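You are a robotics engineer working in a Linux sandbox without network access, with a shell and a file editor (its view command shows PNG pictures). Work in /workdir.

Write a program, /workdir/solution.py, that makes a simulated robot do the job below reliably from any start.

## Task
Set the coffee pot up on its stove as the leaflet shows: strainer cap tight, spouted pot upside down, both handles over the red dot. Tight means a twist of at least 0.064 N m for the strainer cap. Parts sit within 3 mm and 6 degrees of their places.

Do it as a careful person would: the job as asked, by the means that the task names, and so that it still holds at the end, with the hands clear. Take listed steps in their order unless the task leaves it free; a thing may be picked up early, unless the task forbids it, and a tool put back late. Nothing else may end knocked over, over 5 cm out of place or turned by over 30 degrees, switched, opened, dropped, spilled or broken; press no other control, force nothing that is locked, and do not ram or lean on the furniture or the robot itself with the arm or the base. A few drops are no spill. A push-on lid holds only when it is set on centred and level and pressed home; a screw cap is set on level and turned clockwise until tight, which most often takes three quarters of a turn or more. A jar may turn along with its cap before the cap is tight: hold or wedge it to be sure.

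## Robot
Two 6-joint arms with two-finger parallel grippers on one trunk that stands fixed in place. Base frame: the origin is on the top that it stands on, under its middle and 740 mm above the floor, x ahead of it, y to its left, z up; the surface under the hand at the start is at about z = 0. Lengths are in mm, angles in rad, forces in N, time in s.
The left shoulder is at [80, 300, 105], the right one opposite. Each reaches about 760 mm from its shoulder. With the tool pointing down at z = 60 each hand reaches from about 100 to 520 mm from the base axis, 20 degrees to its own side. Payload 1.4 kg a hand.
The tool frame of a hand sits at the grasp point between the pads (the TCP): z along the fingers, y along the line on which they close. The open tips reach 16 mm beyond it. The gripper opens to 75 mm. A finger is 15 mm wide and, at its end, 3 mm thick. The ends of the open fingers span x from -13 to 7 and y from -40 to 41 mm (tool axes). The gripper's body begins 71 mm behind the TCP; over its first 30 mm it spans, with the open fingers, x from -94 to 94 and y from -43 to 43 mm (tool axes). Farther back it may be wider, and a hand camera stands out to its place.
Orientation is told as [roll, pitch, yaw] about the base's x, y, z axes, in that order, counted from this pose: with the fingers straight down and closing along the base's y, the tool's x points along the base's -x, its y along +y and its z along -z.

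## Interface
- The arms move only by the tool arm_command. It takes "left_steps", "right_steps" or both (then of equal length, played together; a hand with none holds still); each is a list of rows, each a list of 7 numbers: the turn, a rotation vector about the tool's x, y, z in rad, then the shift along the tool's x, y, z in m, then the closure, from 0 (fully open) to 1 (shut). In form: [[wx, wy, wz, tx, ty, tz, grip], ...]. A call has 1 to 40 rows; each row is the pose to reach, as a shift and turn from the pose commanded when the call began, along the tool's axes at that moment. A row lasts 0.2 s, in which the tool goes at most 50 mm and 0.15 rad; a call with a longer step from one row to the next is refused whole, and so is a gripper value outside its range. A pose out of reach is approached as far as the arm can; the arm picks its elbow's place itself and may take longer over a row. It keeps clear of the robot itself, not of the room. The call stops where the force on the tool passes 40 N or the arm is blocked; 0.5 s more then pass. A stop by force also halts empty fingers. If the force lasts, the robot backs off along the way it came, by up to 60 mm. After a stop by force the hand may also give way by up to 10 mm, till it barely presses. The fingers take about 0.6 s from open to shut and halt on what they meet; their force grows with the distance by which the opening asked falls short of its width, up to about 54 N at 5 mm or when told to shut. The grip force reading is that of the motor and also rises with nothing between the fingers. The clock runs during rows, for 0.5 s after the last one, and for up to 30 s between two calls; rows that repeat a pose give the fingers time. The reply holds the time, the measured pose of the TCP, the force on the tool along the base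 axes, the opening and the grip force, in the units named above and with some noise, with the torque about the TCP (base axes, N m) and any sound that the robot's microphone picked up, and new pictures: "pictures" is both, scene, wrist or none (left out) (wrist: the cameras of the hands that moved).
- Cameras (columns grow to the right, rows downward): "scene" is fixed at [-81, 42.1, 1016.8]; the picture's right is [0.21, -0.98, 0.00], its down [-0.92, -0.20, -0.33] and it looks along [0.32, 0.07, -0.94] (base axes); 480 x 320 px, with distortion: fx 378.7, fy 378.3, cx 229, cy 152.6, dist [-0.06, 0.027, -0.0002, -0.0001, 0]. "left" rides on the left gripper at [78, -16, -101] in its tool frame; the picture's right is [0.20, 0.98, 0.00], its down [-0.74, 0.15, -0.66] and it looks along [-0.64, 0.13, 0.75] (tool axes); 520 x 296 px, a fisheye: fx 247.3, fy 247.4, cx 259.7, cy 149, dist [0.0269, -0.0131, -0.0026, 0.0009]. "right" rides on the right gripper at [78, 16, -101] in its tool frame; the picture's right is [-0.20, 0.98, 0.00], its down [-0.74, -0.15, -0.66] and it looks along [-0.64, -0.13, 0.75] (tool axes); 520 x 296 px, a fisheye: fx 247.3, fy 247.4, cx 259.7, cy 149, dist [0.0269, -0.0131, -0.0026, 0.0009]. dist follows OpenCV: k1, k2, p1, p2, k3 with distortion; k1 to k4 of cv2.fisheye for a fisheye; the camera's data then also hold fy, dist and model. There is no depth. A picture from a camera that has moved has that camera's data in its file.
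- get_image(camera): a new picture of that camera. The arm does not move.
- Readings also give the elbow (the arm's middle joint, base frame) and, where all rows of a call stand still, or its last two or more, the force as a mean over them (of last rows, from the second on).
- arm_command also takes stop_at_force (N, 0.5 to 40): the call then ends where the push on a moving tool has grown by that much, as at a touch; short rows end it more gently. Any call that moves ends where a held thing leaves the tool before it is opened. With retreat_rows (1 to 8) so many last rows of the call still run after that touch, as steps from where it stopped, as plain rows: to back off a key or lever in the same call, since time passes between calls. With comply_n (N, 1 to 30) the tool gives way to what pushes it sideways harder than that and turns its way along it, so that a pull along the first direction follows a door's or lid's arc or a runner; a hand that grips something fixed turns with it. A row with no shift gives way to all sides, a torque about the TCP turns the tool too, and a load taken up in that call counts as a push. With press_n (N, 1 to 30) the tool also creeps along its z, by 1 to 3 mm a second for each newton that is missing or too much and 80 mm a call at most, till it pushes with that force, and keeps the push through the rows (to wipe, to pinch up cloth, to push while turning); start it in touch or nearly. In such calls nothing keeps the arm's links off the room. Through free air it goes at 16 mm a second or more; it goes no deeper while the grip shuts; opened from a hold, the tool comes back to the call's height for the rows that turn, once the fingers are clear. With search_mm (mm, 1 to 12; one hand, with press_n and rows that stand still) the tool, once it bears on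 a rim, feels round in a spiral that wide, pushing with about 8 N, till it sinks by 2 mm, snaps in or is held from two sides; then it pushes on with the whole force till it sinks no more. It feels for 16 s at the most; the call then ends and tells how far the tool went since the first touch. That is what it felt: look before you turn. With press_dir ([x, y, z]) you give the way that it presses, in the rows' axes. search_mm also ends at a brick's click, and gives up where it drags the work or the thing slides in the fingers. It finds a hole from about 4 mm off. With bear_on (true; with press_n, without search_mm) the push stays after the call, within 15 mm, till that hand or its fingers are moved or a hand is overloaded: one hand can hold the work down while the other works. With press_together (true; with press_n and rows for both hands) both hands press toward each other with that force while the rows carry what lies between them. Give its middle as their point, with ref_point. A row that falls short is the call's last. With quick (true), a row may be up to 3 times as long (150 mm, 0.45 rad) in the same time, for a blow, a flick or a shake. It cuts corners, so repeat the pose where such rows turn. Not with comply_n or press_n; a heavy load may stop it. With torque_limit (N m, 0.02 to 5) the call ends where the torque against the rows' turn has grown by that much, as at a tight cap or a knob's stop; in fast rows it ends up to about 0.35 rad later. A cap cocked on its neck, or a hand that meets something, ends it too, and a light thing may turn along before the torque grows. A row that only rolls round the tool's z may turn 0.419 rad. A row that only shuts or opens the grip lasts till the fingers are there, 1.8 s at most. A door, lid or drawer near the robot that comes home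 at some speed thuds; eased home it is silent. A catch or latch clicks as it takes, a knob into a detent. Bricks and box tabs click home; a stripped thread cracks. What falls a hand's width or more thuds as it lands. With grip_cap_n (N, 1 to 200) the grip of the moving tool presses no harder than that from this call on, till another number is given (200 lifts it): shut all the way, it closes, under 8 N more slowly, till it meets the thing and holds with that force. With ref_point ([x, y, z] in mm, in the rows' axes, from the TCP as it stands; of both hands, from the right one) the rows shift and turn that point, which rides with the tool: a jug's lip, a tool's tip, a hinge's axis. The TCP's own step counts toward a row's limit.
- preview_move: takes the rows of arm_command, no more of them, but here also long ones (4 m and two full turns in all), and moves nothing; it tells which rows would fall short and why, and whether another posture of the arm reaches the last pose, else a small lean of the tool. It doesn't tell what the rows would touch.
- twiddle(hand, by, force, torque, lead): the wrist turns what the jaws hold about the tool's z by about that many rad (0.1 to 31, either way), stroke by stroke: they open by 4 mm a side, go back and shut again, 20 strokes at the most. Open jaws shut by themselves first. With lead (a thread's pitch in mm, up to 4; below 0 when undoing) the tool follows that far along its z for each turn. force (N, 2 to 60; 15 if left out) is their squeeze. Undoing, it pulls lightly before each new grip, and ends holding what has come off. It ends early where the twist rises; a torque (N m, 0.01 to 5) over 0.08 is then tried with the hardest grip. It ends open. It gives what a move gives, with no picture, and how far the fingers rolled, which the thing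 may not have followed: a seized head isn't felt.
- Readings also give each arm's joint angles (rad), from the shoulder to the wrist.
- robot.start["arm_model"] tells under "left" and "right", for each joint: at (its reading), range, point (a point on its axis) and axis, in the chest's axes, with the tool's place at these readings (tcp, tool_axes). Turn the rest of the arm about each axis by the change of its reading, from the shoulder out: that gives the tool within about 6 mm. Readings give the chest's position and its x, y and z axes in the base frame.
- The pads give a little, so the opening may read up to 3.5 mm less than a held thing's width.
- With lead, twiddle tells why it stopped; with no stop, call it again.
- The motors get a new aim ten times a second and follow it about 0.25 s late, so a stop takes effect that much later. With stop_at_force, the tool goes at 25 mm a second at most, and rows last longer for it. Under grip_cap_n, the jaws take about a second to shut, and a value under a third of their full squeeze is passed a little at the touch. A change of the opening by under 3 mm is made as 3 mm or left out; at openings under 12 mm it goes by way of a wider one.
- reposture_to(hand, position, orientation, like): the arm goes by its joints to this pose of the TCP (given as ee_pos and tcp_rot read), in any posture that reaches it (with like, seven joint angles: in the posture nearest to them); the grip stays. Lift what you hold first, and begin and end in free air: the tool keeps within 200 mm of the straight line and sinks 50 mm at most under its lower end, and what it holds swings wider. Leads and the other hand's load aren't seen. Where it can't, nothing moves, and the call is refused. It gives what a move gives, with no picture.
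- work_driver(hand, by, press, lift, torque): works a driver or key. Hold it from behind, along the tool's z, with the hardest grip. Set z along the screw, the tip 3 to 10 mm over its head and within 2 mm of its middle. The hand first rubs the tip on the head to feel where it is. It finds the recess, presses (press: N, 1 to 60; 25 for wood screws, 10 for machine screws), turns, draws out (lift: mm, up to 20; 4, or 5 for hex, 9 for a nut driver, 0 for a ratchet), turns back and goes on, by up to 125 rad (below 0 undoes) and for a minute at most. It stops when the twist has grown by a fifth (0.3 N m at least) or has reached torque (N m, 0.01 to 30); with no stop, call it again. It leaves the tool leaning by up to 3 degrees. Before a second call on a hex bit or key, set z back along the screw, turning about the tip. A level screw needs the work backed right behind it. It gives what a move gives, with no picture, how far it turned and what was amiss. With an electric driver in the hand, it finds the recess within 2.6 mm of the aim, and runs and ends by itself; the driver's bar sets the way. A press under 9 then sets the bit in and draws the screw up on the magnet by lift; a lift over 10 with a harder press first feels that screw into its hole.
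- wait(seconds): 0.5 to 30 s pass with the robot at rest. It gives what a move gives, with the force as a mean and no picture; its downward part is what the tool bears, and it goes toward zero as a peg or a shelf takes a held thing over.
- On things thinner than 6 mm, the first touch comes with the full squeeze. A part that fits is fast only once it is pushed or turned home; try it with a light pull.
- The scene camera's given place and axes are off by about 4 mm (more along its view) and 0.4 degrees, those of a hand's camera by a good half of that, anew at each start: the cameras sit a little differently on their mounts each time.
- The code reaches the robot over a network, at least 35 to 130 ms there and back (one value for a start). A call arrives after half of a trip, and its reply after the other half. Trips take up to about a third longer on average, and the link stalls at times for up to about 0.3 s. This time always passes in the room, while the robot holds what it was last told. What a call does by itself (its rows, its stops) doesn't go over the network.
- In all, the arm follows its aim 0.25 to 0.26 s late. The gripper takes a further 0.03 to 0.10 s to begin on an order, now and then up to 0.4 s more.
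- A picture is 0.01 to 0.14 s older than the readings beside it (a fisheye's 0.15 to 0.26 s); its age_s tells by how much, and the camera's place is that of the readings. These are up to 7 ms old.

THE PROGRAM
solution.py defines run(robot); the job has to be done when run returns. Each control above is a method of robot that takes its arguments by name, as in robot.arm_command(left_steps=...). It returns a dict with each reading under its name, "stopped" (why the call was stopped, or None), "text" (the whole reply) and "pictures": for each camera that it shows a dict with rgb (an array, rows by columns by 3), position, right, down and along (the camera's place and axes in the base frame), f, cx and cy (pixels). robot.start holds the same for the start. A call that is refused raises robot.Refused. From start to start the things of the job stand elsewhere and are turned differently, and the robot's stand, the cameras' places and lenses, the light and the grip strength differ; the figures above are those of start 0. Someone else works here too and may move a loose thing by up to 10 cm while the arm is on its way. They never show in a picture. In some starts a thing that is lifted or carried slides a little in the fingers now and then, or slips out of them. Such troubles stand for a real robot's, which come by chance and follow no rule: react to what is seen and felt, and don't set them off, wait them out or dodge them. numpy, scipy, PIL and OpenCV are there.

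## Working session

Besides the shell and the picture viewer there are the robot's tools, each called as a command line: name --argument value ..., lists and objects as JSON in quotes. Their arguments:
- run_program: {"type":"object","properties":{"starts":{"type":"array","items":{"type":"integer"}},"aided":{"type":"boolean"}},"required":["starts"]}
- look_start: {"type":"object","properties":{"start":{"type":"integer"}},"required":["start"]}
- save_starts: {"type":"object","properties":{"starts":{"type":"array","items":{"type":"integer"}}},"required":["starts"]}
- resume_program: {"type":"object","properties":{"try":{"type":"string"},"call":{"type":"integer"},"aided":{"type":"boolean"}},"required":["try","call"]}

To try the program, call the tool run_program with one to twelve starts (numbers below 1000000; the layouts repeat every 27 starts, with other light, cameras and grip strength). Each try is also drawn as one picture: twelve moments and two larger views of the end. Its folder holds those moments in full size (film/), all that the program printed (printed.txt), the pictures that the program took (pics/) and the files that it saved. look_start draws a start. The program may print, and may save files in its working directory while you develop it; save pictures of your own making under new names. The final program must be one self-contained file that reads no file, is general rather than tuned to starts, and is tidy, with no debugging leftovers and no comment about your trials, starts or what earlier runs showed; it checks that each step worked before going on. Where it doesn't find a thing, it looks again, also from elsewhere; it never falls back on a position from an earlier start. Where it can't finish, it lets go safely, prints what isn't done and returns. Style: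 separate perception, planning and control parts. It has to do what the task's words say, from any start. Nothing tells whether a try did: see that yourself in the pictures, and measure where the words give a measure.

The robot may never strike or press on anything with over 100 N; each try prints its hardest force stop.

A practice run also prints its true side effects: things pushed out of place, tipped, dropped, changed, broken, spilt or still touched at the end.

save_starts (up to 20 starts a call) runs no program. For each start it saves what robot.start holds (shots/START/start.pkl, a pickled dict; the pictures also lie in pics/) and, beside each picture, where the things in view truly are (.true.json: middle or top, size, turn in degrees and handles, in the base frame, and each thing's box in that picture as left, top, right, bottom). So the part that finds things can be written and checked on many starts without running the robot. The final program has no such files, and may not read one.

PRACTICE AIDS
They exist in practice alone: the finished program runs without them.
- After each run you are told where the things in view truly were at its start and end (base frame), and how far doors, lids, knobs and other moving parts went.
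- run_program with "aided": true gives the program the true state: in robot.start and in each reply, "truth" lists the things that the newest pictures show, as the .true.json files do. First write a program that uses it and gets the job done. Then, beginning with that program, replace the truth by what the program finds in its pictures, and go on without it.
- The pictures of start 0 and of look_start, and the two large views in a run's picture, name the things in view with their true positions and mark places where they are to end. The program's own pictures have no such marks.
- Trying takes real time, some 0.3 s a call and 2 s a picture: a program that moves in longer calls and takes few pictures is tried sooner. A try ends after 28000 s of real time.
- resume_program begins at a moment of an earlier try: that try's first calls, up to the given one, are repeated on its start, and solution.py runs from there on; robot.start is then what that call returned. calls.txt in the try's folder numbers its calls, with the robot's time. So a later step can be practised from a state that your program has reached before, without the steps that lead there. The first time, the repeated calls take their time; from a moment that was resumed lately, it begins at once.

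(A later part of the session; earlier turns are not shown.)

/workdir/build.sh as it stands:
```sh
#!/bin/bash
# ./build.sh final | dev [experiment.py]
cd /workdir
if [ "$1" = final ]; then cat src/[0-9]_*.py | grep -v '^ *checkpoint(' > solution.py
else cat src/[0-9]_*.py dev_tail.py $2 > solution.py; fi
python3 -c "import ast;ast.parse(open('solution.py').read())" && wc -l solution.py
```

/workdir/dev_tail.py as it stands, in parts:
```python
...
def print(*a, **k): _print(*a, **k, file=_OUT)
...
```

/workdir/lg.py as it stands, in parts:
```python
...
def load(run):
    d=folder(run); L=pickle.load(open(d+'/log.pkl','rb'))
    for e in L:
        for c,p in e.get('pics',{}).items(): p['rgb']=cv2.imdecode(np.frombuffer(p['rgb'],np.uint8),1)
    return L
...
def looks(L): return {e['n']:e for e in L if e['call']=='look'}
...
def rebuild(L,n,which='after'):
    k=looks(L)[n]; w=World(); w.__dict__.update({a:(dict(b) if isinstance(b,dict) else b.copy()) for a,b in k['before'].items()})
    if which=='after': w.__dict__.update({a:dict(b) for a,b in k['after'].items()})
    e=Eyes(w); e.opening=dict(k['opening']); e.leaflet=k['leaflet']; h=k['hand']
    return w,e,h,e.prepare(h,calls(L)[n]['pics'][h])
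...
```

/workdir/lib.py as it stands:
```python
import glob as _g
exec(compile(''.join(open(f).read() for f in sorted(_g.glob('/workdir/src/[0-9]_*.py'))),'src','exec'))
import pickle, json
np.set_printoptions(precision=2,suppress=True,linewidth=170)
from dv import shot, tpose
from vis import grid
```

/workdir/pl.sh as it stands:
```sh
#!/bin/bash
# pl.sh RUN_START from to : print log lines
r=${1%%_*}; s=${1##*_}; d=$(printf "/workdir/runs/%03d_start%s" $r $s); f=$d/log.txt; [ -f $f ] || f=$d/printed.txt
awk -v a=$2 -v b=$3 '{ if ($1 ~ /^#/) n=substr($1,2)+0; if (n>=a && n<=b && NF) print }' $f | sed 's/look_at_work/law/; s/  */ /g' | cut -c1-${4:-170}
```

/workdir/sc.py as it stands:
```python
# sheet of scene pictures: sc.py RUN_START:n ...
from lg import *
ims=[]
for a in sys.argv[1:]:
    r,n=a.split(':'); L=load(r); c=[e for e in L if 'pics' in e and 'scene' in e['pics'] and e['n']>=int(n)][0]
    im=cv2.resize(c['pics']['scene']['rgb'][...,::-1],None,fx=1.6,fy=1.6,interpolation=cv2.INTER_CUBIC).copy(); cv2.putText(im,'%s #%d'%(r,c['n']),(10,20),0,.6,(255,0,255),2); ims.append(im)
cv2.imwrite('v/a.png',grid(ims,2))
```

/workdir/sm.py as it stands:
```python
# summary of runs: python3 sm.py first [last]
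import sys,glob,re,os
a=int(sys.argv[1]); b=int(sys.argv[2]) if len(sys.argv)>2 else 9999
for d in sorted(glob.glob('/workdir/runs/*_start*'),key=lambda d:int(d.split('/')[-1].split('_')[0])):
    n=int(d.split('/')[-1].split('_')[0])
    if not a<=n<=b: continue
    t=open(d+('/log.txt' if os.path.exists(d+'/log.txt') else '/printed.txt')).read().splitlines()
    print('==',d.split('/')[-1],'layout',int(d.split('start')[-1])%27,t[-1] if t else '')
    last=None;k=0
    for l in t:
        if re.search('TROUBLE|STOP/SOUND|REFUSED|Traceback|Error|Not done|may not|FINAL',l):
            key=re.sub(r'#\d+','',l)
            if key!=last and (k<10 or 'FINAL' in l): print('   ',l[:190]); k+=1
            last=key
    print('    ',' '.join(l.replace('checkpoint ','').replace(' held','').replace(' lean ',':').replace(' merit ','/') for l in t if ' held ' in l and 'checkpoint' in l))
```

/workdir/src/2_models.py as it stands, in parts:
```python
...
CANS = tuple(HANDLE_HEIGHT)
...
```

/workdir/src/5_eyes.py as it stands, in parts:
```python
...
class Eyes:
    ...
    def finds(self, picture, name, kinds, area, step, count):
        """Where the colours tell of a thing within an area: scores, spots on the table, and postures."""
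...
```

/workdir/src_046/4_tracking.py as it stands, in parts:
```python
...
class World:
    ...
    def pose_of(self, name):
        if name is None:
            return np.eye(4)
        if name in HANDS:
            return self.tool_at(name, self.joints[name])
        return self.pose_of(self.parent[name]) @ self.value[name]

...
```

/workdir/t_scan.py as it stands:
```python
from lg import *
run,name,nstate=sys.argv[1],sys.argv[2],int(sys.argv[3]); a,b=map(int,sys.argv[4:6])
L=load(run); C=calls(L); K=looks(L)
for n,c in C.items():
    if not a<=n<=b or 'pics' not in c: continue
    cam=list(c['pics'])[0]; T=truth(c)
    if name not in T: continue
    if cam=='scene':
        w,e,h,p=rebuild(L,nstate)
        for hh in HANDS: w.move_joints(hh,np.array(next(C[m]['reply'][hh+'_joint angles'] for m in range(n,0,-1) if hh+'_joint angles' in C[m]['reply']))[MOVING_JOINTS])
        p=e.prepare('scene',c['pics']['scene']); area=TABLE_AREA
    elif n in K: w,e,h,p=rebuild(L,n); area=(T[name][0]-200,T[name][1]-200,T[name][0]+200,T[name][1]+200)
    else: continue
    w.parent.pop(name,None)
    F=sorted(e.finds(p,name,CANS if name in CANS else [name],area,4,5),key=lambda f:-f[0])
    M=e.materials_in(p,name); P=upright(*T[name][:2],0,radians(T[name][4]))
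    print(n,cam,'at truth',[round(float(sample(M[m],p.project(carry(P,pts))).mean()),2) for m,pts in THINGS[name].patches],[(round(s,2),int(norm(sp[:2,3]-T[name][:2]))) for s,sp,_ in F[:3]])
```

```bash
cd /workdir && ./build.sh dev; for d in runs/039_* runs/04[02456]_*; do python3 - <<EOF
import re
L=open("$d/log.txt").read().splitlines()
first=next((i for i,l in enumerate(L) if 'checkpoint' in l),len(L))
s=sum('scan_spot' in l for l in L[:first]); ns=[re.search(r"NOT SEEN \{'(\w+)",l).group(1) for l in L[:first] if 'NOT SEEN' in l]
from collections import Counter
if s or len(ns)>2: print("$d"[5:],'layout',int("$d".split('start')[1])%27,L[min(first,len(L)-1)].split()[0],'spots',s,dict(Counter(ns)))
EOF
done
```

```text
2904 solution.py
039_start40 layout 13 #42 spots 3 {'cap': 5}
039_start49 layout 22 #82 spots 22 {'burner': 1}
039_start51 layout 24 #58 spots 13 {}
039_start53 layout 26 #44 spots 8 {}
040_start62 layout 8 #32 spots 1 {}
040_start64 layout 10 #26 spots 0 {'stove': 3}
040_start67 layout 13 #35 spots 2 {}
044_start91 layout 10 #26 spots 0 {'stove': 3}
045_start100 layout 19 #32 spots 1 {}
045_start102 layout 21 #37 spots 0 {'pot': 6}
045_start104 layout 23 #37 spots 0 {'cap': 6}
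045_start94 layout 13 #33 spots 1 {}
045_start96 layout 15 #36 spots 3 {}
045_start99 layout 18 #31 spots 1 {}
046_start107 layout 26 #32 spots 1 {}
046_start110 layout 2 END spots 96 {'basket': 6}
046_start116 layout 8 #85 spots 24 {}
```

```bash
cd /workdir && for r in 45_100 45_94 45_96 45_99 46_107 45_102 45_104 44_91; do echo "== $r: $(./pl.sh $r 1 36 60 | grep -E 'sightings|scan_spot' | awk '{printf "%s%s:%s ", $1, ($2=="scan_spot"?"SPOT":""), substr($4,1,3)}')"; done; python3 sc.py 45_100:25 45_96:25 45_99:25 46_107:25
```

```text
== 45_100: #6:sto #7:sto #12:boi #13:boi #14:bas #15:bas #16:cap #17:cap #22:bur #23:bur #30SPOT:| #31:pot #32:pot 
== 45_94: #6:sto #7:sto #11:boi #12:boi #13:bas #14:bas #16:cap #17:cap #24SPOT:| #26:bur #27:bur #32:pot #33:pot 
== 45_96: #6:sto #7:sto #11:pot #12:pot #17:boi #18:boi #25SPOT:| #26:bas #27:bas #28:cap #29:cap #31SPOT:| #33SPOT:| #35:bur #36:bur 
== 45_99: #6:sto #7:sto #11:bas #12:bas #13:cap #14:cap #15:pot #16:pot #21:boi #22:boi #29SPOT:| #30:bur #31:bur 
== 46_107: #6:sto #7:sto #11:cap #12:cap #13:pot #14:pot #19:boi #20:boi #21:bas #22:bas #29SPOT:| #31:bur #32:bur 
== 45_102: #6:sto #7:sto #11:bur #12:bur #13:bas #14:bas #15:cap #20:cap #23:pot #24:pot #25:pot #29:pot #30:pot #31:pot #32:boi #33:boi #36:pot 
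== 45_104: #6:sto #7:sto #12:bas #13:bas #14:cap #15:cap #16:cap #21:cap #22:cap #23:cap #24:bur #25:bur #26:boi #27:boi #30:pot #31:pot #36:cap 
== 44_91: #7:sto #8:sto #13:pot #14:pot #19:bur #20:bur #21:boi #22:boi #23:bas #24:bas #25:cap #26:cap 
```

View /workdir/v/a.png

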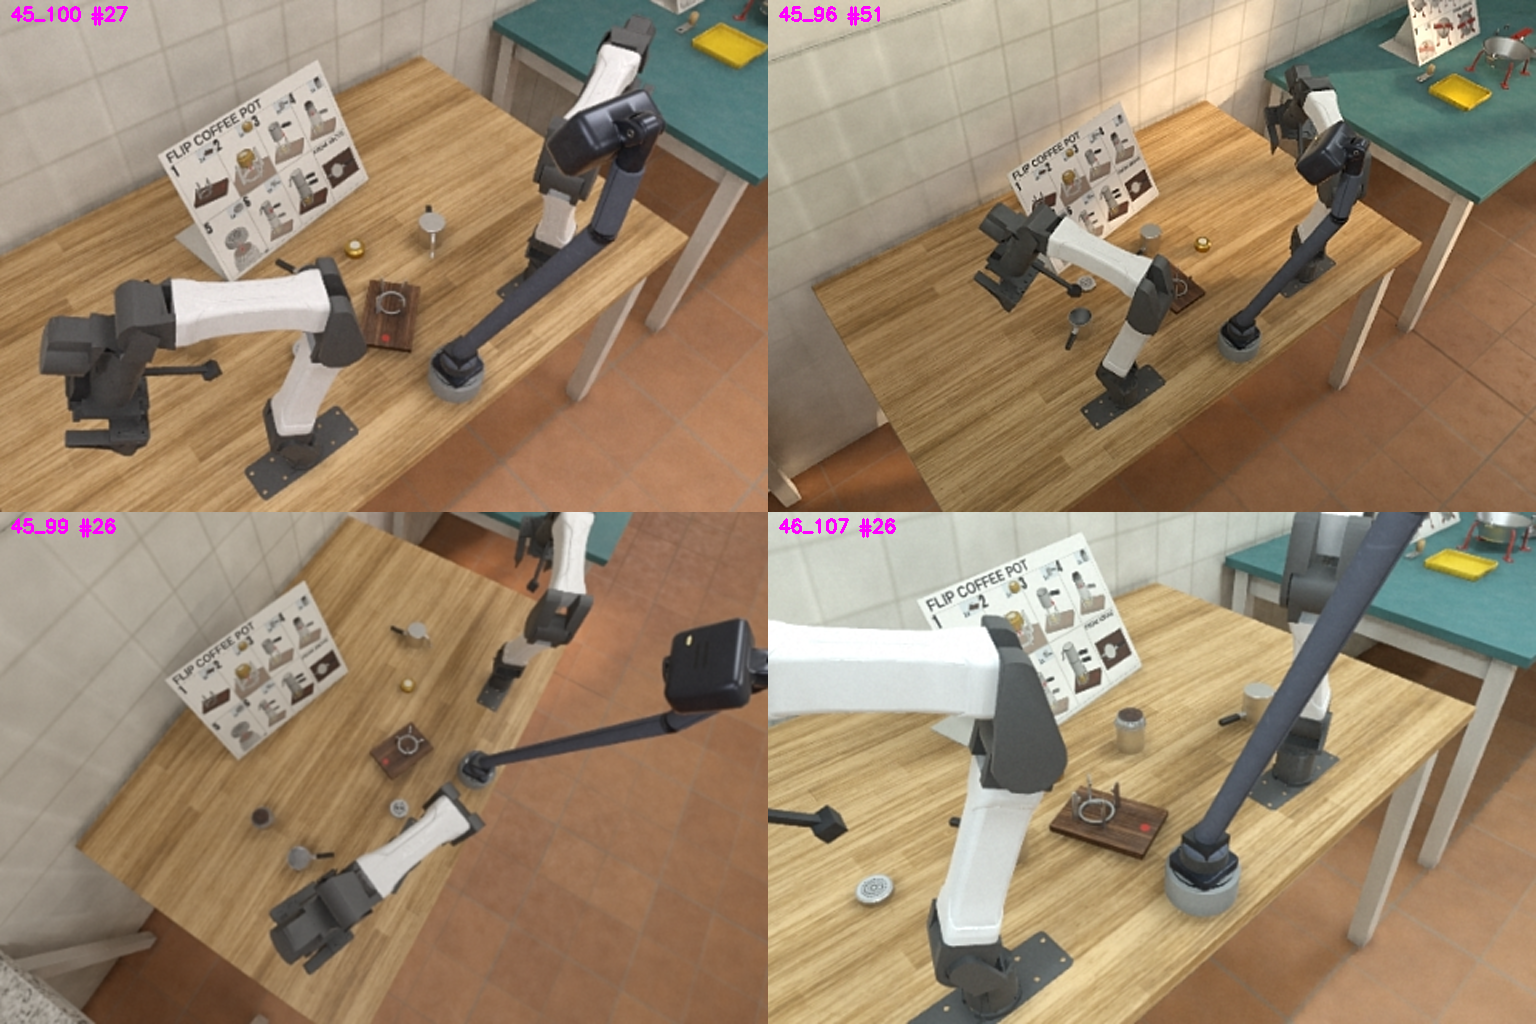

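```bash
cd /workdir && cat > t_col.py <<'EOF'
from lg import *
out=[]
dirs=sorted(glob.glob('runs/04[02456]_start*')+glob.glob('runs/039_*'))[int(sys.argv[1])::2]
for d in dirs:
    run=d[6:8]+'_'+d.split('start')[1]
    L=pickle.load(open(d+'/log.pkl','rb'))
    first=next((e['n'] for e in L if e['call']=='checkpoint'),60)
    L=[e for e in L if e['n']<=first]
    for e in L:
        for c,p in e.get('pics',{}).items(): p['rgb']=cv2.imdecode(np.frombuffer(p['rgb'],np.uint8),1)
    for n,k in looks(L).items():
        if len(k['first'])!=1 or k['first'][0] not in k['seen']: continue
        name=k['first'][0]
        try: w,e,h,p=rebuild(L,n)
        except KeyError: continue
        x,y,_=w.pose_of(name)[:3,3]
        F=[s for s,sp,_ in e.finds(p,name,CANS if name in CANS else [name],(x-20,y-20,x+20,y+20),4,1)]
        out.append((name,run,n,max(F,default=0)))
pickle.dump(out,open('v/col%s.pkl'%sys.argv[1],'wb'))
EOF
export OMP_NUM_THREADS=1; (python3 t_col.py 0 & python3 t_col.py 1; wait); cat > t_col2.py <<'EOF'
import pickle,numpy as np
R=sum((pickle.load(open('/workdir/v/col%d.pkl'%i,'rb')) for i in (0,1)),[])
for name in ('stove','burner','boiler','pot','basket','cap'):
    v=sorted((round(s,2),f'{r}:{n}') for m,r,n,s in R if m==name)
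    print(name,len(v),'median',v[len(v)//2][0],'10%',v[len(v)//10][0],' '.join(f'{a}@{b}' for a,b in v[:7]))
EOF
python3 t_col2.py
```

```text
stove 572 median 0.77 10% 0.66 0.12@39_40:17 0.18@45_94:30 0.19@40_66:20 0.19@45_98:10 0.2@39_39:20 0.22@39_53:21 0.23@40_67:20
burner 144 median 0.74 10% 0.62 0.2@40_68:13 0.21@42_76:13 0.25@46_108:22 0.27@39_54:20 0.35@45_103:13 0.36@44_81:22 0.37@46_106:11
boiler 144 median 0.8 10% 0.57 0.21@44_91:22 0.25@44_81:24 0.25@44_88:24 0.25@46_108:24 0.26@40_66:24 0.27@39_54:22 0.39@46_106:14
pot 144 median 0.8 10% 0.52 0.23@40_64:26 0.38@42_79:16 0.4@39_52:18 0.4@39_55:24 0.42@46_109:24 0.43@44_82:24 0.44@42_75:23
basket 142 median 0.74 10% 0.66 0.33@44_86:15 0.38@40_59:13 0.38@46_113:15 0.57@46_105:11 0.61@45_102:14 0.62@39_48:14 0.62@40_48:14
cap 145 median 0.81 10% 0.76 -0.13@45_98:13 0.32@39_40:24 0.66@45_98:14 0.74@45_102:20 0.74@46_111:16 0.75@39_57:15 0.75@40_64:23
```

```bash
cd /workdir; rm -rf src_047 && cp -r src src_047
```

```text
(no output)
```

run_program --starts '[110,117,118,119,120,121,122,123,124,125,126,127]' --aided true

```text
start 110: the program ran to its end; ended at 610 s after 233 calls; force stops 0; side effects: none; picture: runs/047_start110/film.png
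truly, at the start (base frame, mm): spirit stove middle [200.0, -3.0, 34.0], turned -29.0 degrees; brass burner middle [382.0, 7.0, 12.0], turned 130.0 degrees; water boiler middle [265.0, 200.0, 30.0], turned 175.0 degrees; coffee basket middle [434.0, 244.0, 34.0], turned -159.0 degrees; spouted pot middle [361.0, -299.0, 30.0], turned -157.0 degrees; strainer cap middle [309.0, 412.0, 6.0], turned -91.0 degrees; leaflet middle [606.0, 40.0, 133.0], turned -89.0 degrees
truly, at the end (base frame, mm): spirit stove middle [200.0, -3.0, 34.0], turned -29.0 degrees; brass burner middle [181.0, 8.0, 28.0], turned 11.0 degrees; water boiler middle [207.0, -7.0, 86.0], turned -29.0 degrees; coffee basket middle [180.0, 8.0, 100.0], turned 124.0 degrees; spouted pot middle [193.0, 2.0, 149.0], turned -29.0 degrees
END [] 0 troubles

start 117: the program ran to its end; ended at 618 s after 232 calls; force stops 0; side effects: none; picture: runs/047_start117/film.png
truly, at the start (base frame, mm): spirit stove middle [143.0, -84.0, 34.0], turned -72.0 degrees; brass burner middle [396.0, -275.0, 12.0], turned -75.0 degrees; water boiler middle [163.0, 190.0, 30.0], turned -72.0 degrees; coffee basket middle [362.0, -53.0, 34.0], turned -172.0 degrees; spouted pot middle [487.0, -420.0, 30.0], turned -171.0 degrees; strainer cap middle [398.0, 202.0, 6.0], turned 11.0 degrees; leaflet middle [585.0, -95.0, 133.0], turned -97.0 degrees
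truly, at the end (base frame, mm): spirit stove middle [143.0, -84.0, 34.0], turned -72.0 degrees; brass burner middle [136.0, -63.0, 28.0], turned -58.0 degrees; water boiler middle [144.0, -92.0, 86.0], turned -72.0 degrees; coffee basket middle [135.0, -64.0, 100.0], turned -113.0 degrees; spouted pot middle [139.0, -78.0, 149.0], turned -72.0 degrees; strainer cap middle [135.0, -64.0, 130.0], turned -81.0 degrees
END [] 0 troubles

start 118: the program ran to its end; ended at 649 s after 255 calls; force stops 0; side effects: none; picture: runs/047_start118/film.png
truly, at the start (base frame, mm): spirit stove middle [315.0, -429.0, 34.0], turned -23.0 degrees; brass burner middle [537.0, -215.0, 12.0], turned -165.0 degrees; water boiler middle [148.0, 42.0, 30.0], turned 132.0 degrees; coffee basket middle [360.0, -67.0, 34.0], turned 119.0 degrees; spouted pot middle [625.0, -410.0, 30.0], turned 23.0 degrees; strainer cap middle [203.0, -215.0, 6.0], turned 176.0 degrees
truly, at the end (base frame, mm): spirit stove middle [315.0, -428.0, 34.0], turned -23.0 degrees; brass burner middle [296.0, -419.0, 28.0], turned 170.0 degrees; water boiler middle [322.0, -431.0, 86.0], turned -24.0 degrees; coffee basket middle [295.0, -419.0, 100.0], turned 81.0 degrees; spouted pot middle [309.0, -425.0, 149.0], turned -25.0 degrees; strainer cap middle [295.0, -419.0, 130.0], turned 139.0 degrees
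END [] 3 troubles

start 119: the program ran to its end; ended at 616 s after 240 calls; force stops 0; side effects: none; picture: runs/047_start119/film.png
truly, at the start (base frame, mm): spirit stove middle [179.0, 45.0, 34.0], turned 148.0 degrees; brass burner middle [227.0, -91.0, 12.0], turned -51.0 degrees; water boiler middle [256.0, 218.0, 30.0], turned 90.0 degrees; coffee basket middle [345.0, 398.0, 34.0], turned -175.0 degrees; spouted pot middle [397.0, -134.0, 30.0], turned -7.0 degrees; strainer cap middle [349.0, 98.0, 6.0], turned -3.0 degrees; leaflet middle [601.0, 28.0, 133.0], turned -90.0 degrees
truly, at the end (base frame, mm): spirit stove middle [180.0, 45.0, 34.0], turned 148.0 degrees; brass burner middle [198.0, 33.0, 28.0], turned -44.0 degrees; water boiler middle [172.0, 50.0, 86.0], turned 147.0 degrees; coffee basket middle [197.0, 33.0, 100.0], turned 114.0 degrees; spouted pot middle [185.0, 42.0, 149.0], turned 147.0 degrees
END [] 0 troubles

start 120: the program ran to its end; ended at 882 s after 317 calls; force stops 0; side effects: none; picture: runs/047_start120/film.png
truly, at the start (base frame, mm): spirit stove middle [163.0, 63.0, 34.0], turned 154.0 degrees; brass burner middle [337.0, -97.0, 12.0], turned -64.0 degrees; water boiler middle [368.0, 142.0, 30.0], turned -55.0 degrees; coffee basket middle [178.0, 202.0, 34.0], turned -18.0 degrees; spouted pot middle [206.0, -178.0, 30.0], turned 90.0 degrees; strainer cap middle [325.0, 323.0, 6.0], turned 2.0 degrees; leaflet middle [609.0, 115.0, 133.0], turned -87.0 degrees
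truly, at the end (base frame, mm): spirit stove middle [163.0, 63.0, 34.0], turned 154.0 degrees; brass burner middle [182.0, 54.0, 28.0], turned -180.0 degrees; water boiler middle [155.0, 67.0, 86.0], turned 154.0 degrees; coffee basket middle [183.0, 54.0, 100.0], turned -3.0 degrees; spouted pot middle [169.0, 59.0, 149.0], turned 158.0 degrees
END [] 1 troubles

start 121: the program ran to its end; ended at 623 s after 233 calls; force stops 0; side effects: none; picture: runs/047_start121/film.png
truly, at the start (base frame, mm): spirit stove middle [311.0, 189.0, 34.0], turned 75.0 degrees; brass burner middle [379.0, 50.0, 12.0], turned -51.0 degrees; water boiler middle [129.0, 467.0, 30.0], turned 166.0 degrees; coffee basket middle [277.0, 350.0, 34.0], turned 89.0 degrees; spouted pot middle [283.0, -92.0, 30.0], turned 47.0 degrees; strainer cap middle [7.0, 172.0, 6.0], turned -43.0 degrees; leaflet middle [573.0, 175.0, 133.0], turned -88.0 degrees
truly, at the end (base frame, mm): spirit stove middle [311.0, 189.0, 34.0], turned 75.0 degrees; brass burner middle [305.0, 168.0, 28.0], turned -157.0 degrees; water boiler middle [314.0, 196.0, 86.0], turned 74.0 degrees; coffee basket middle [305.0, 168.0, 100.0], turned 50.0 degrees; spouted pot middle [309.0, 181.0, 149.0], turned 75.0 degrees; leaflet middle [573.0, 175.0, 133.0], turned -88.0 degrees
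END [] 0 troubles

start 122: the program ran to its end; ended at 599 s after 229 calls; force stops 0; side effects: none; picture: runs/047_start122/film.png
truly, at the start (base frame, mm): spirit stove middle [372.0, -117.0, 34.0], turned -41.0 degrees; brass burner middle [-1.0, -168.0, 12.0], turned -23.0 degrees; water boiler middle [433.0, -540.0, 30.0], turned -83.0 degrees; coffee basket middle [515.0, -369.0, 34.0], turned 145.0 degrees; spouted pot middle [203.0, -362.0, 30.0], turned -87.0 degrees; strainer cap middle [428.0, -334.0, 6.0], turned -31.0 degrees; leaflet middle [-40.0, -495.0, 133.0], turned 134.0 degrees
truly, at the end (base frame, mm): spirit stove middle [372.0, -118.0, 34.0], turned -41.0 degrees; brass burner middle [355.0, -103.0, 28.0], turned -14.0 degrees; water boiler middle [377.0, -123.0, 86.0], turned -40.0 degrees; coffee basket middle [354.0, -104.0, 100.0], turned 149.0 degrees; spouted pot middle [364.0, -113.0, 149.0], turned -41.0 degrees; strainer cap middle [354.0, -104.0, 130.0], turned -42.0 degrees; leaflet middle [-40.0, -495.0, 133.0], turned 134.0 degrees
END [] 0 troubles

start 123: the program ran to its end; ended at 673 s after 257 calls; force stops 0; side effects: none; picture: runs/047_start123/film.png
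truly, at the start (base frame, mm): spirit stove middle [240.0, 9.0, 34.0], turned 2.0 degrees; brass burner middle [294.0, -153.0, 12.0], turned 13.0 degrees; water boiler middle [251.0, 296.0, 30.0], turned 124.0 degrees; coffee basket middle [466.0, 351.0, 34.0], turned -77.0 degrees; spouted pot middle [386.0, -31.0, 30.0], turned 109.0 degrees; strainer cap middle [383.0, 176.0, 6.0], turned 106.0 degrees; leaflet middle [591.0, 26.0, 133.0], turned -79.0 degrees
truly, at the end (base frame, mm): spirit stove middle [240.0, 9.0, 34.0], turned 2.0 degrees; brass burner middle [218.0, 8.0, 28.0], turned 115.0 degrees; water boiler middle [247.0, 8.0, 86.0], turned 1.0 degrees; coffee basket middle [217.0, 7.0, 100.0], turned -146.0 degrees; spouted pot middle [231.0, 7.0, 149.0], turned 2.0 degrees
END [] 1 troubles

start 124: the program ran to its end; ended at 697 s after 249 calls; force stops 0; side effects: none; picture: runs/047_start124/film.png
truly, at the start (base frame, mm): spirit stove middle [193.0, -153.0, 34.0], turned 102.0 degrees; brass burner middle [408.0, 234.0, 12.0], turned -114.0 degrees; water boiler middle [213.0, 198.0, 30.0], turned -136.0 degrees; coffee basket middle [434.0, 442.0, 34.0], turned 8.0 degrees; spouted pot middle [332.0, -21.0, 30.0], turned -114.0 degrees; strainer cap middle [418.0, 127.0, 6.0], turned 141.0 degrees; leaflet middle [632.0, 165.0, 133.0], turned -78.0 degrees
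truly, at the end (base frame, mm): spirit stove middle [193.0, -153.0, 34.0], turned 102.0 degrees; brass burner middle [197.0, -174.0, 28.0], turned 168.0 degrees; water boiler middle [190.0, -144.0, 86.0], turned 103.0 degrees; coffee basket middle [197.0, -174.0, 100.0], turned -78.0 degrees; spouted pot middle [194.0, -160.0, 149.0], turned 102.0 degrees
END [] 0 troubles

start 125: the program ran to its end; ended at 664 s after 261 calls; force stops 0; side effects: none; picture: runs/047_start125/film.png
truly, at the start (base frame, mm): spirit stove middle [331.0, 57.0, 34.0], turned 171.0 degrees; brass burner middle [119.0, -188.0, 12.0], turned 104.0 degrees; water boiler middle [235.0, 203.0, 30.0], turned 127.0 degrees; coffee basket middle [259.0, 380.0, 34.0], turned -43.0 degrees; spouted pot middle [247.0, -133.0, 30.0], turned 51.0 degrees; strainer cap middle [175.0, 48.0, 6.0], turned -121.0 degrees; leaflet middle [587.0, 61.0, 133.0], turned -97.0 degrees
truly, at the end (base frame, mm): spirit stove middle [331.0, 57.0, 34.0], turned 170.0 degrees; brass burner middle [352.0, 54.0, 28.0], turned 164.0 degrees; water boiler middle [322.0, 60.0, 86.0], turned 170.0 degrees; coffee basket middle [352.0, 54.0, 100.0], turned -95.0 degrees; spouted pot middle [337.0, 56.0, 149.0], turned 171.0 degrees
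END [] 1 troubles

start 126: the program ran to its end; ended at 669 s after 257 calls; force stops 0; side effects: none; picture: runs/047_start126/film.png
truly, at the start (base frame, mm): spirit stove middle [206.0, 52.0, 34.0], turned 69.0 degrees; brass burner middle [293.0, -137.0, 12.0], turned -128.0 degrees; water boiler middle [256.0, 430.0, 30.0], turned -142.0 degrees; coffee basket middle [419.0, 414.0, 34.0], turned 107.0 degrees; spouted pot middle [367.0, -292.0, 30.0], turned 3.0 degrees; strainer cap middle [129.0, 200.0, 6.0], turned 108.0 degrees; leaflet middle [624.0, 87.0, 133.0], turned -106.0 degrees
truly, at the end (base frame, mm): spirit stove middle [207.0, 52.0, 34.0], turned 69.0 degrees; brass burner middle [199.0, 33.0, 28.0], turned -140.0 degrees; water boiler middle [209.0, 58.0, 86.0], turned 69.0 degrees; coffee basket middle [198.0, 30.0, 100.0], turned 29.0 degrees; spouted pot middle [202.0, 43.0, 149.0], turned 68.0 degrees
END [] 2 troubles

start 127: the program ran to its end; ended at 811 s after 280 calls; force stops 0; side effects: none; picture: runs/047_start127/film.png
truly, at the start (base frame, mm): spirit stove middle [180.0, 6.0, 34.0], turned 132.0 degrees; brass burner middle [357.0, -44.0, 12.0], turned -1.0 degrees; water boiler middle [353.0, 99.0, 30.0], turned 19.0 degrees; coffee basket middle [358.0, 337.0, 34.0], turned 75.0 degrees; spouted pot middle [293.0, -202.0, 30.0], turned -39.0 degrees; strainer cap middle [219.0, 181.0, 6.0], turned -58.0 degrees; leaflet middle [574.0, 17.0, 133.0], turned -81.0 degrees
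truly, at the end (base frame, mm): spirit stove middle [180.0, 6.0, 34.0], turned 132.0 degrees; brass burner middle [195.0, -9.0, 28.0], turned -139.0 degrees; water boiler middle [174.0, 13.0, 86.0], turned 131.0 degrees; coffee basket middle [193.0, -10.0, 100.0], turned 53.0 degrees; spouted pot middle [183.0, 2.0, 149.0], turned 131.0 degrees; strainer cap middle [193.0, -10.0, 130.0], turned -159.0 degrees
END [] 1 troubles
```

```bash
cd /workdir && python3 sm.py 47 2>&1 | cut -c1-260 | head -70
```

```text
== 047_start120 layout 12 END []
    #72 STOP/SOUND stopped in row 7 (left hand): the held thing left the tool; the commanded pose is now the measured one ['heard: thud'] hover<put_on<bring
    #72 TROUBLE ('the left arm was stopped: stopped in row 7 (left hand): the held thing left the tool; the commanded pose is now the measured one',) play<follow<_follow<travel<hover<put_on
    FINAL bur 0.5/16/y0/t0 boi 0.5/56/y0/t0 bas 0.8/66/y-0/t0 cap 0.8/124/y0/t0 pot 0.1/119/y4/t0 calls 316
     #33 burner left:0.38/34 #53 boiler left:0.00/31 #71 basket left:0.25/29 #95 basket left:0.74/23 #114 basket left:-0.34/28 #137 basket left:1.20/16 #158 basket right:0.52/36 #177 cap left:0.12/33 #302 pot left:0.38/30
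== 047_start123 layout 15 END []
    #225 TROUBLE ('the pot has been moved',) watch<home_in<reach_for<take<bring<place
    FINAL bur 0.6/16/y0/t0 boi 1.7/56/y-1/t0 bas 2.0/66/y-0/t0 cap 2.0/124/y0/t0 pot 2.7/119/y0/t0 calls 256
     #31 burner left:0.38/34 #52 boiler left:0.12/32 #72 basket left:0.38/30 #90 cap left:0.25/32 #213 pot right:0.25/31 #238 pot right:0.52/35
== 047_start110 layout 2 END []
    FINAL bur 0.6/16/y0/t0 boi 0.5/56/y0/t0 bas 1.3/66/y0/t0 cap 1.3/124/y-0/t0 pot 1.8/119/y0/t0 calls 232
     #36 burner left:0.38/34 #55 boiler left:0.12/34 #72 basket left:0.25/32 #90 cap left:0.12/34 #217 pot right:0.52/26
== 047_start125 layout 17 END []
    #28 TROUBLE ('the left arm was stopped: out of reach',) play<follow<_follow<go<reach_for<take
    FINAL bur 0.8/16/y-0/t0 boi 1.6/56/y0/t0 bas 0.8/66/y0/t0 cap 0.8/124/y0/t0 pot 1.0/119/y1/t0 calls 260
     #38 burner right:0.12/36 #53 burner right:0.38/39 #76 boiler left:0.12/33 #96 basket left:0.38/30 #117 cap left:0.25/32 #247 pot left:0.52/28
== 047_start119 layout 11 END []
    FINAL bur 0.6/16/y0/t0 boi 1.1/56/y-1/t0 bas 1.4/66/y-0/t0 cap 1.4/124/y0/t0 pot 1.2/119/y-1/t0 calls 239
     #33 burner left:0.38/34 #54 boiler left:0.12/34 #71 basket left:0.25/31 #92 cap left:0.12/33 #213 pot right:0.52/25
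== 047_start117 layout 9 END []
    FINAL bur 0.7/16/y0/t0 boi 1.6/56/y0/t0 bas 1.4/66/y-0/t0 cap 1.4/124/y-0/t0 pot 2.0/119/y0/t0 calls 231
     #31 burner right:0.38/34 #54 boiler right:0.52/28 #69 basket right:0.38/30 #89 cap left:0.25/31 #217 pot right:0.38/30
== 047_start127 layout 19 END []
    #69 STOP/SOUND stopped in row 9 (left hand): the held thing left the tool; the commanded pose is now the measured one ['heard: thud, thud'] hover<put_on<bring
    #69 TROUBLE ('the left arm was stopped: stopped in row 9 (left hand): the held thing left the tool; the commanded pose is now the measured one',) play<follow<_follow<travel<hover<put_on
    FINAL bur 1.2/16/y0/t0 boi 0.8/56/y-1/t0 bas 1.4/66/y-0/t0 cap 1.4/124/y0/t0 pot 2.1/119/y-1/t0 calls 279
     #32 burner left:0.38/34 #52 boiler left:0.12/33 #68 basket left:0.38/30 #101 basket left:-0.74/27 #121 basket left:1.00/22 #140 basket left:0.25/34 #158 cap left:0.25/32 #267 pot right:0.25/29
== 047_start124 layout 16 END []
    FINAL bur 0.5/16/y0/t0 boi 1.1/56/y1/t0 bas 0.5/66/y-0/t0 cap 0.5/124/y-0/t0 pot 0.5/119/y0/t0 calls 248
     #32 burner left:0.38/34 #52 boiler left:0.38/30 #70 basket left:0.52/28 #91 cap left:0.52/28 #219 pot left:0.12/32 #235 pot right:0.25/29
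== 047_start121 layout 13 END []
    FINAL bur 0.5/16/y0/t0 boi 1.1/56/y-1/t0 bas 0.5/66/y-0/t0 cap 0.5/124/y0/t0 pot 1.3/119/y0/t0 calls 232
     #52 burner left:0.38/34 #71 boiler left:0.12/33 #86 basket left:0.38/30 #108 cap left:-0.15/26 #219 pot left:0.52/26
== 047_start122 layout 14 END []
    FINAL bur 1.2/16/y0/t0 boi 1.8/56/y1/t0 bas 1.8/66/y-0/t0 cap 1.8/124/y-0/t0 pot 2.7/119/y0/t0 calls 228
     #32 burner left:0.38/33 #58 boiler right:0.25/32 #75 basket right:0.38/30 #97 cap right:0.25/32 #214 pot right:0.25/29
== 047_start126 layout 18 END []
    #100 TROUBLE ('the left arm finds no clear way',) random_way<route<route<travel<hover<put_on
    FINAL bur 1.1/16/y0/t0 boi 2.2/56/y0/t0 bas 2.3/66/y-0/t0 cap 2.3/124/y-0/t0 pot 3.6/119/y-1/t0 calls 256
     #41 burner left:0.38/34 #63 boiler left:0.12/33 #81 basket left:0.38/30 #100 cap left:-0.15/25 #116 cap left:0.25/37 #241 pot right:0.38/30
== 047_start118 layout 10 END []
    #233 TROUBLE ('the pot is not where it was',) __init__<make_out_handle<straighten<finish<work<run
    FINAL bur 1.0/16/y-0/t0 boi 1.0/56/y-1/t0 bas 0.6/66/y0/t0 cap 0.6/124/y0/t0 pot 1.0/119/y-2/t0 calls 254
     #39 burner right:0.38/34 #61 boiler right:0.12/34 #82 basket right:0.38/30 #100 cap right:0.25/32 #218 pot right:0.52/28
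```

```bash
cd /workdir && cat build.sh && wc -l src/*.py && ls
```

```text
#!/bin/bash
# ./build.sh final | dev [experiment.py]
cd /workdir
if [ "$1" = final ]; then cat src/[0-9]_*.py | grep -v '^ *checkpoint(' > solution.py
else cat src/[0-9]_*.py dev_tail.py $2 > solution.py; fi
python3 -c "import ast;ast.parse(open('solution.py').read())" && wc -l solution.py
   190 src/1_geometry.py
   342 src/2_models.py
   146 src/3_perception.py
   330 src/4_tracking.py
   298 src/5_eyes.py
   627 src/6_planning.py
   242 src/7_control.py
   629 src/8_job.py
  2804 total
ba.py
ba0.py
ba5.pkl
build.sh
cstat.py
dev_tail.py
dry.sh
dv.py
e1.py
e10.py
e11.py
e12.py
e2.py
e3.py
e4.py
e5.py
e6.py
e7.py
e8.py
e9.py
e_res.py
ed.py
fall.py
fing.py
fitkin.py
keep.pkl
kin.py
lg.py
lib.py
mg.py
mkres.sh
p1.py
p2.py
p3.py
p4.py
p5.py
pics
pl.sh
plot.py
pv.py
runs
sc.py
shots
sm.py
solution.py
src
src_021
src_026
src_027
src_029
src_029b
src_031
src_032
src_036
src_039
src_040
src_041
src_042
src_044
src_045
src_046
src_047
start0
survey_head.py
t_21.py
t_40.py
t_71.py
t_a.py
t_arm.py
t_b.py
t_bg.py
t_bl.py
t_bs.py
t_bur.py
t_can.py
t_can0.py
t_col.py
t_col2.py
t_det.py
t_drops.py
t_dry.py
t_e.py
t_err.py
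t_fall.py
t_fall2.py
t_fin.py
t_foot.py
t_foot2.py
t_foot3.py
t_grip.py
t_h.py
t_hp.py
t_k.py
t_keep.py
t_keep2.py
t_keep3.py
t_keep4.py
t_keep5.py
t_lag.py
t_lat.py
t_ly.py
t_mast.py
t_mount.py
t_o8.py
t_out.py
t_plan.py
t_r2.py
t_right.py
t_s49.py
t_s50.py
t_scan.py
t_scr.py
t_scr2.py
t_scr3.py
t_scr4.py
t_sl.py
t_slide.py
t_slip.py
t_stop.py
t_sup.py
t_trk.py
t_tw.py
t_v.py
t_w49.py
t_way.py
t_wb.py
t_wick.py
t_x.py
t_z.py
v
vis.py
zoom.py
```

```bash
cd /workdir && cat t_fin.py && python3 t_fin.py 47 2>&1 | cut -c1-220 | head -50
```

```text
exec(open('lg.py').read().split("if __name__")[0])
import glob
for run in sys.argv[1:]:
  for d in sorted(glob.glob('runs/%03d_start*'%int(run))):
    try: L=pickle.load(open(d+'/log.pkl','rb'))
    except Exception: continue
    k=[e for e in L if e['call']=='look'][-1]; w=World(); w.__dict__.update({a:dict(b) for a,b in k['after'].items()})
    if w.parent.get('pot')!='basket': continue
    T={}
    for e in L:
        if 'reply' in e: T.update(truth(e))
    R=rot_z(-radians(T['stove'][4]))[:2,:2]; s=d[5:]
    for n in ('boiler','basket','pot'):
        m=w.relative(n,'stove')[0]; s+=' | %s est %5.1f %5.1f true %5.1f %5.1f'%(n[:3],*m[:2,3],*(R@(T[n][:2]-T['stove'][:2])))
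        if n!='basket': s+=' y %4.1f %2.0f'%(np.degrees(yaw_of(m)),np.degrees(wrap(radians(T[n][4]-T['stove'][4]))))
    print(s)
047_start110 | boi est  -0.5   0.2 true  -0.4  -0.1 y  0.4  0 | bas est  -0.6   0.4 true  -1.3  -0.1 | pot est  -0.8   0.4 true  -1.5   1.0 y  0.8  0
047_start117 | boi est  -0.1  -1.2 true  -0.6  -1.5 y -0.2  0 | bas est  -0.0  -1.3 true   0.0  -1.4 | pot est  -0.0  -1.6 true   0.1  -2.0 y  0.3  0
047_start118 | boi est  -0.1   0.3 true  -0.9   0.5 y  0.5 -1 | bas est  -0.2   0.1 true  -0.4   0.5 | pot est   0.7   0.4 true   0.3   0.9 y -0.6 -2
047_start119 | boi est   0.2   0.3 true   0.9   0.5 y -0.7 -1 | bas est   0.4   0.0 true   0.7   1.2 | pot est   0.3   0.3 true   1.2   0.1 y -1.0 -1
047_start120 | boi est  -0.2  -0.4 true   0.4  -0.1 y -0.5  0 | bas est  -0.1  -0.1 true  -0.4  -0.7 | pot est  -0.3  -0.1 true  -0.1  -0.0 y  4.0  4
047_start121 | boi est  -0.5  -0.5 true  -1.0  -0.6 y -1.1 -1 | bas est  -0.6  -0.5 true  -0.3   0.4 | pot est  -0.6  -0.8 true  -1.2  -0.1 y  0.5  0
047_start122 | boi est  -0.5  -0.9 true  -1.4  -1.0 y  0.1  1 | bas est  -0.5  -1.1 true  -1.3  -1.2 | pot est  -0.6  -1.4 true  -2.3  -1.5 y -0.7  0
047_start123 | boi est  -0.9  -0.5 true  -1.5  -0.7 y -0.5 -1 | bas est  -1.1  -0.7 true  -1.6  -1.2 | pot est  -1.4  -1.8 true  -2.1  -1.7 y  0.5  0
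047_start124 | boi est   0.4  -0.4 true   0.9   0.5 y  0.3  1 | bas est   0.7  -0.1 true   0.1   0.5 | pot est   0.7  -0.3 true  -0.1   0.5 y  0.0  0
047_start125 | boi est   0.3  -0.4 true   0.9  -1.4 y -1.1  0 | bas est   0.1  -0.4 true   0.3  -0.7 | pot est  -0.2  -0.2 true   0.9  -0.3 y  0.1  1
047_start126 | boi est  -1.3   0.2 true  -2.2   0.3 y -0.2  0 | bas est  -1.3   0.2 true  -2.3   0.5 | pot est  -1.7   0.7 true  -3.2   1.7 y -0.4 -1
047_start127 | boi est   1.4   0.8 true   0.7   0.3 y -0.5 -1 | bas est   1.1   0.9 true   0.9   1.0 | pot est   1.2   0.8 true   2.0   0.7 y -0.5 -1
```

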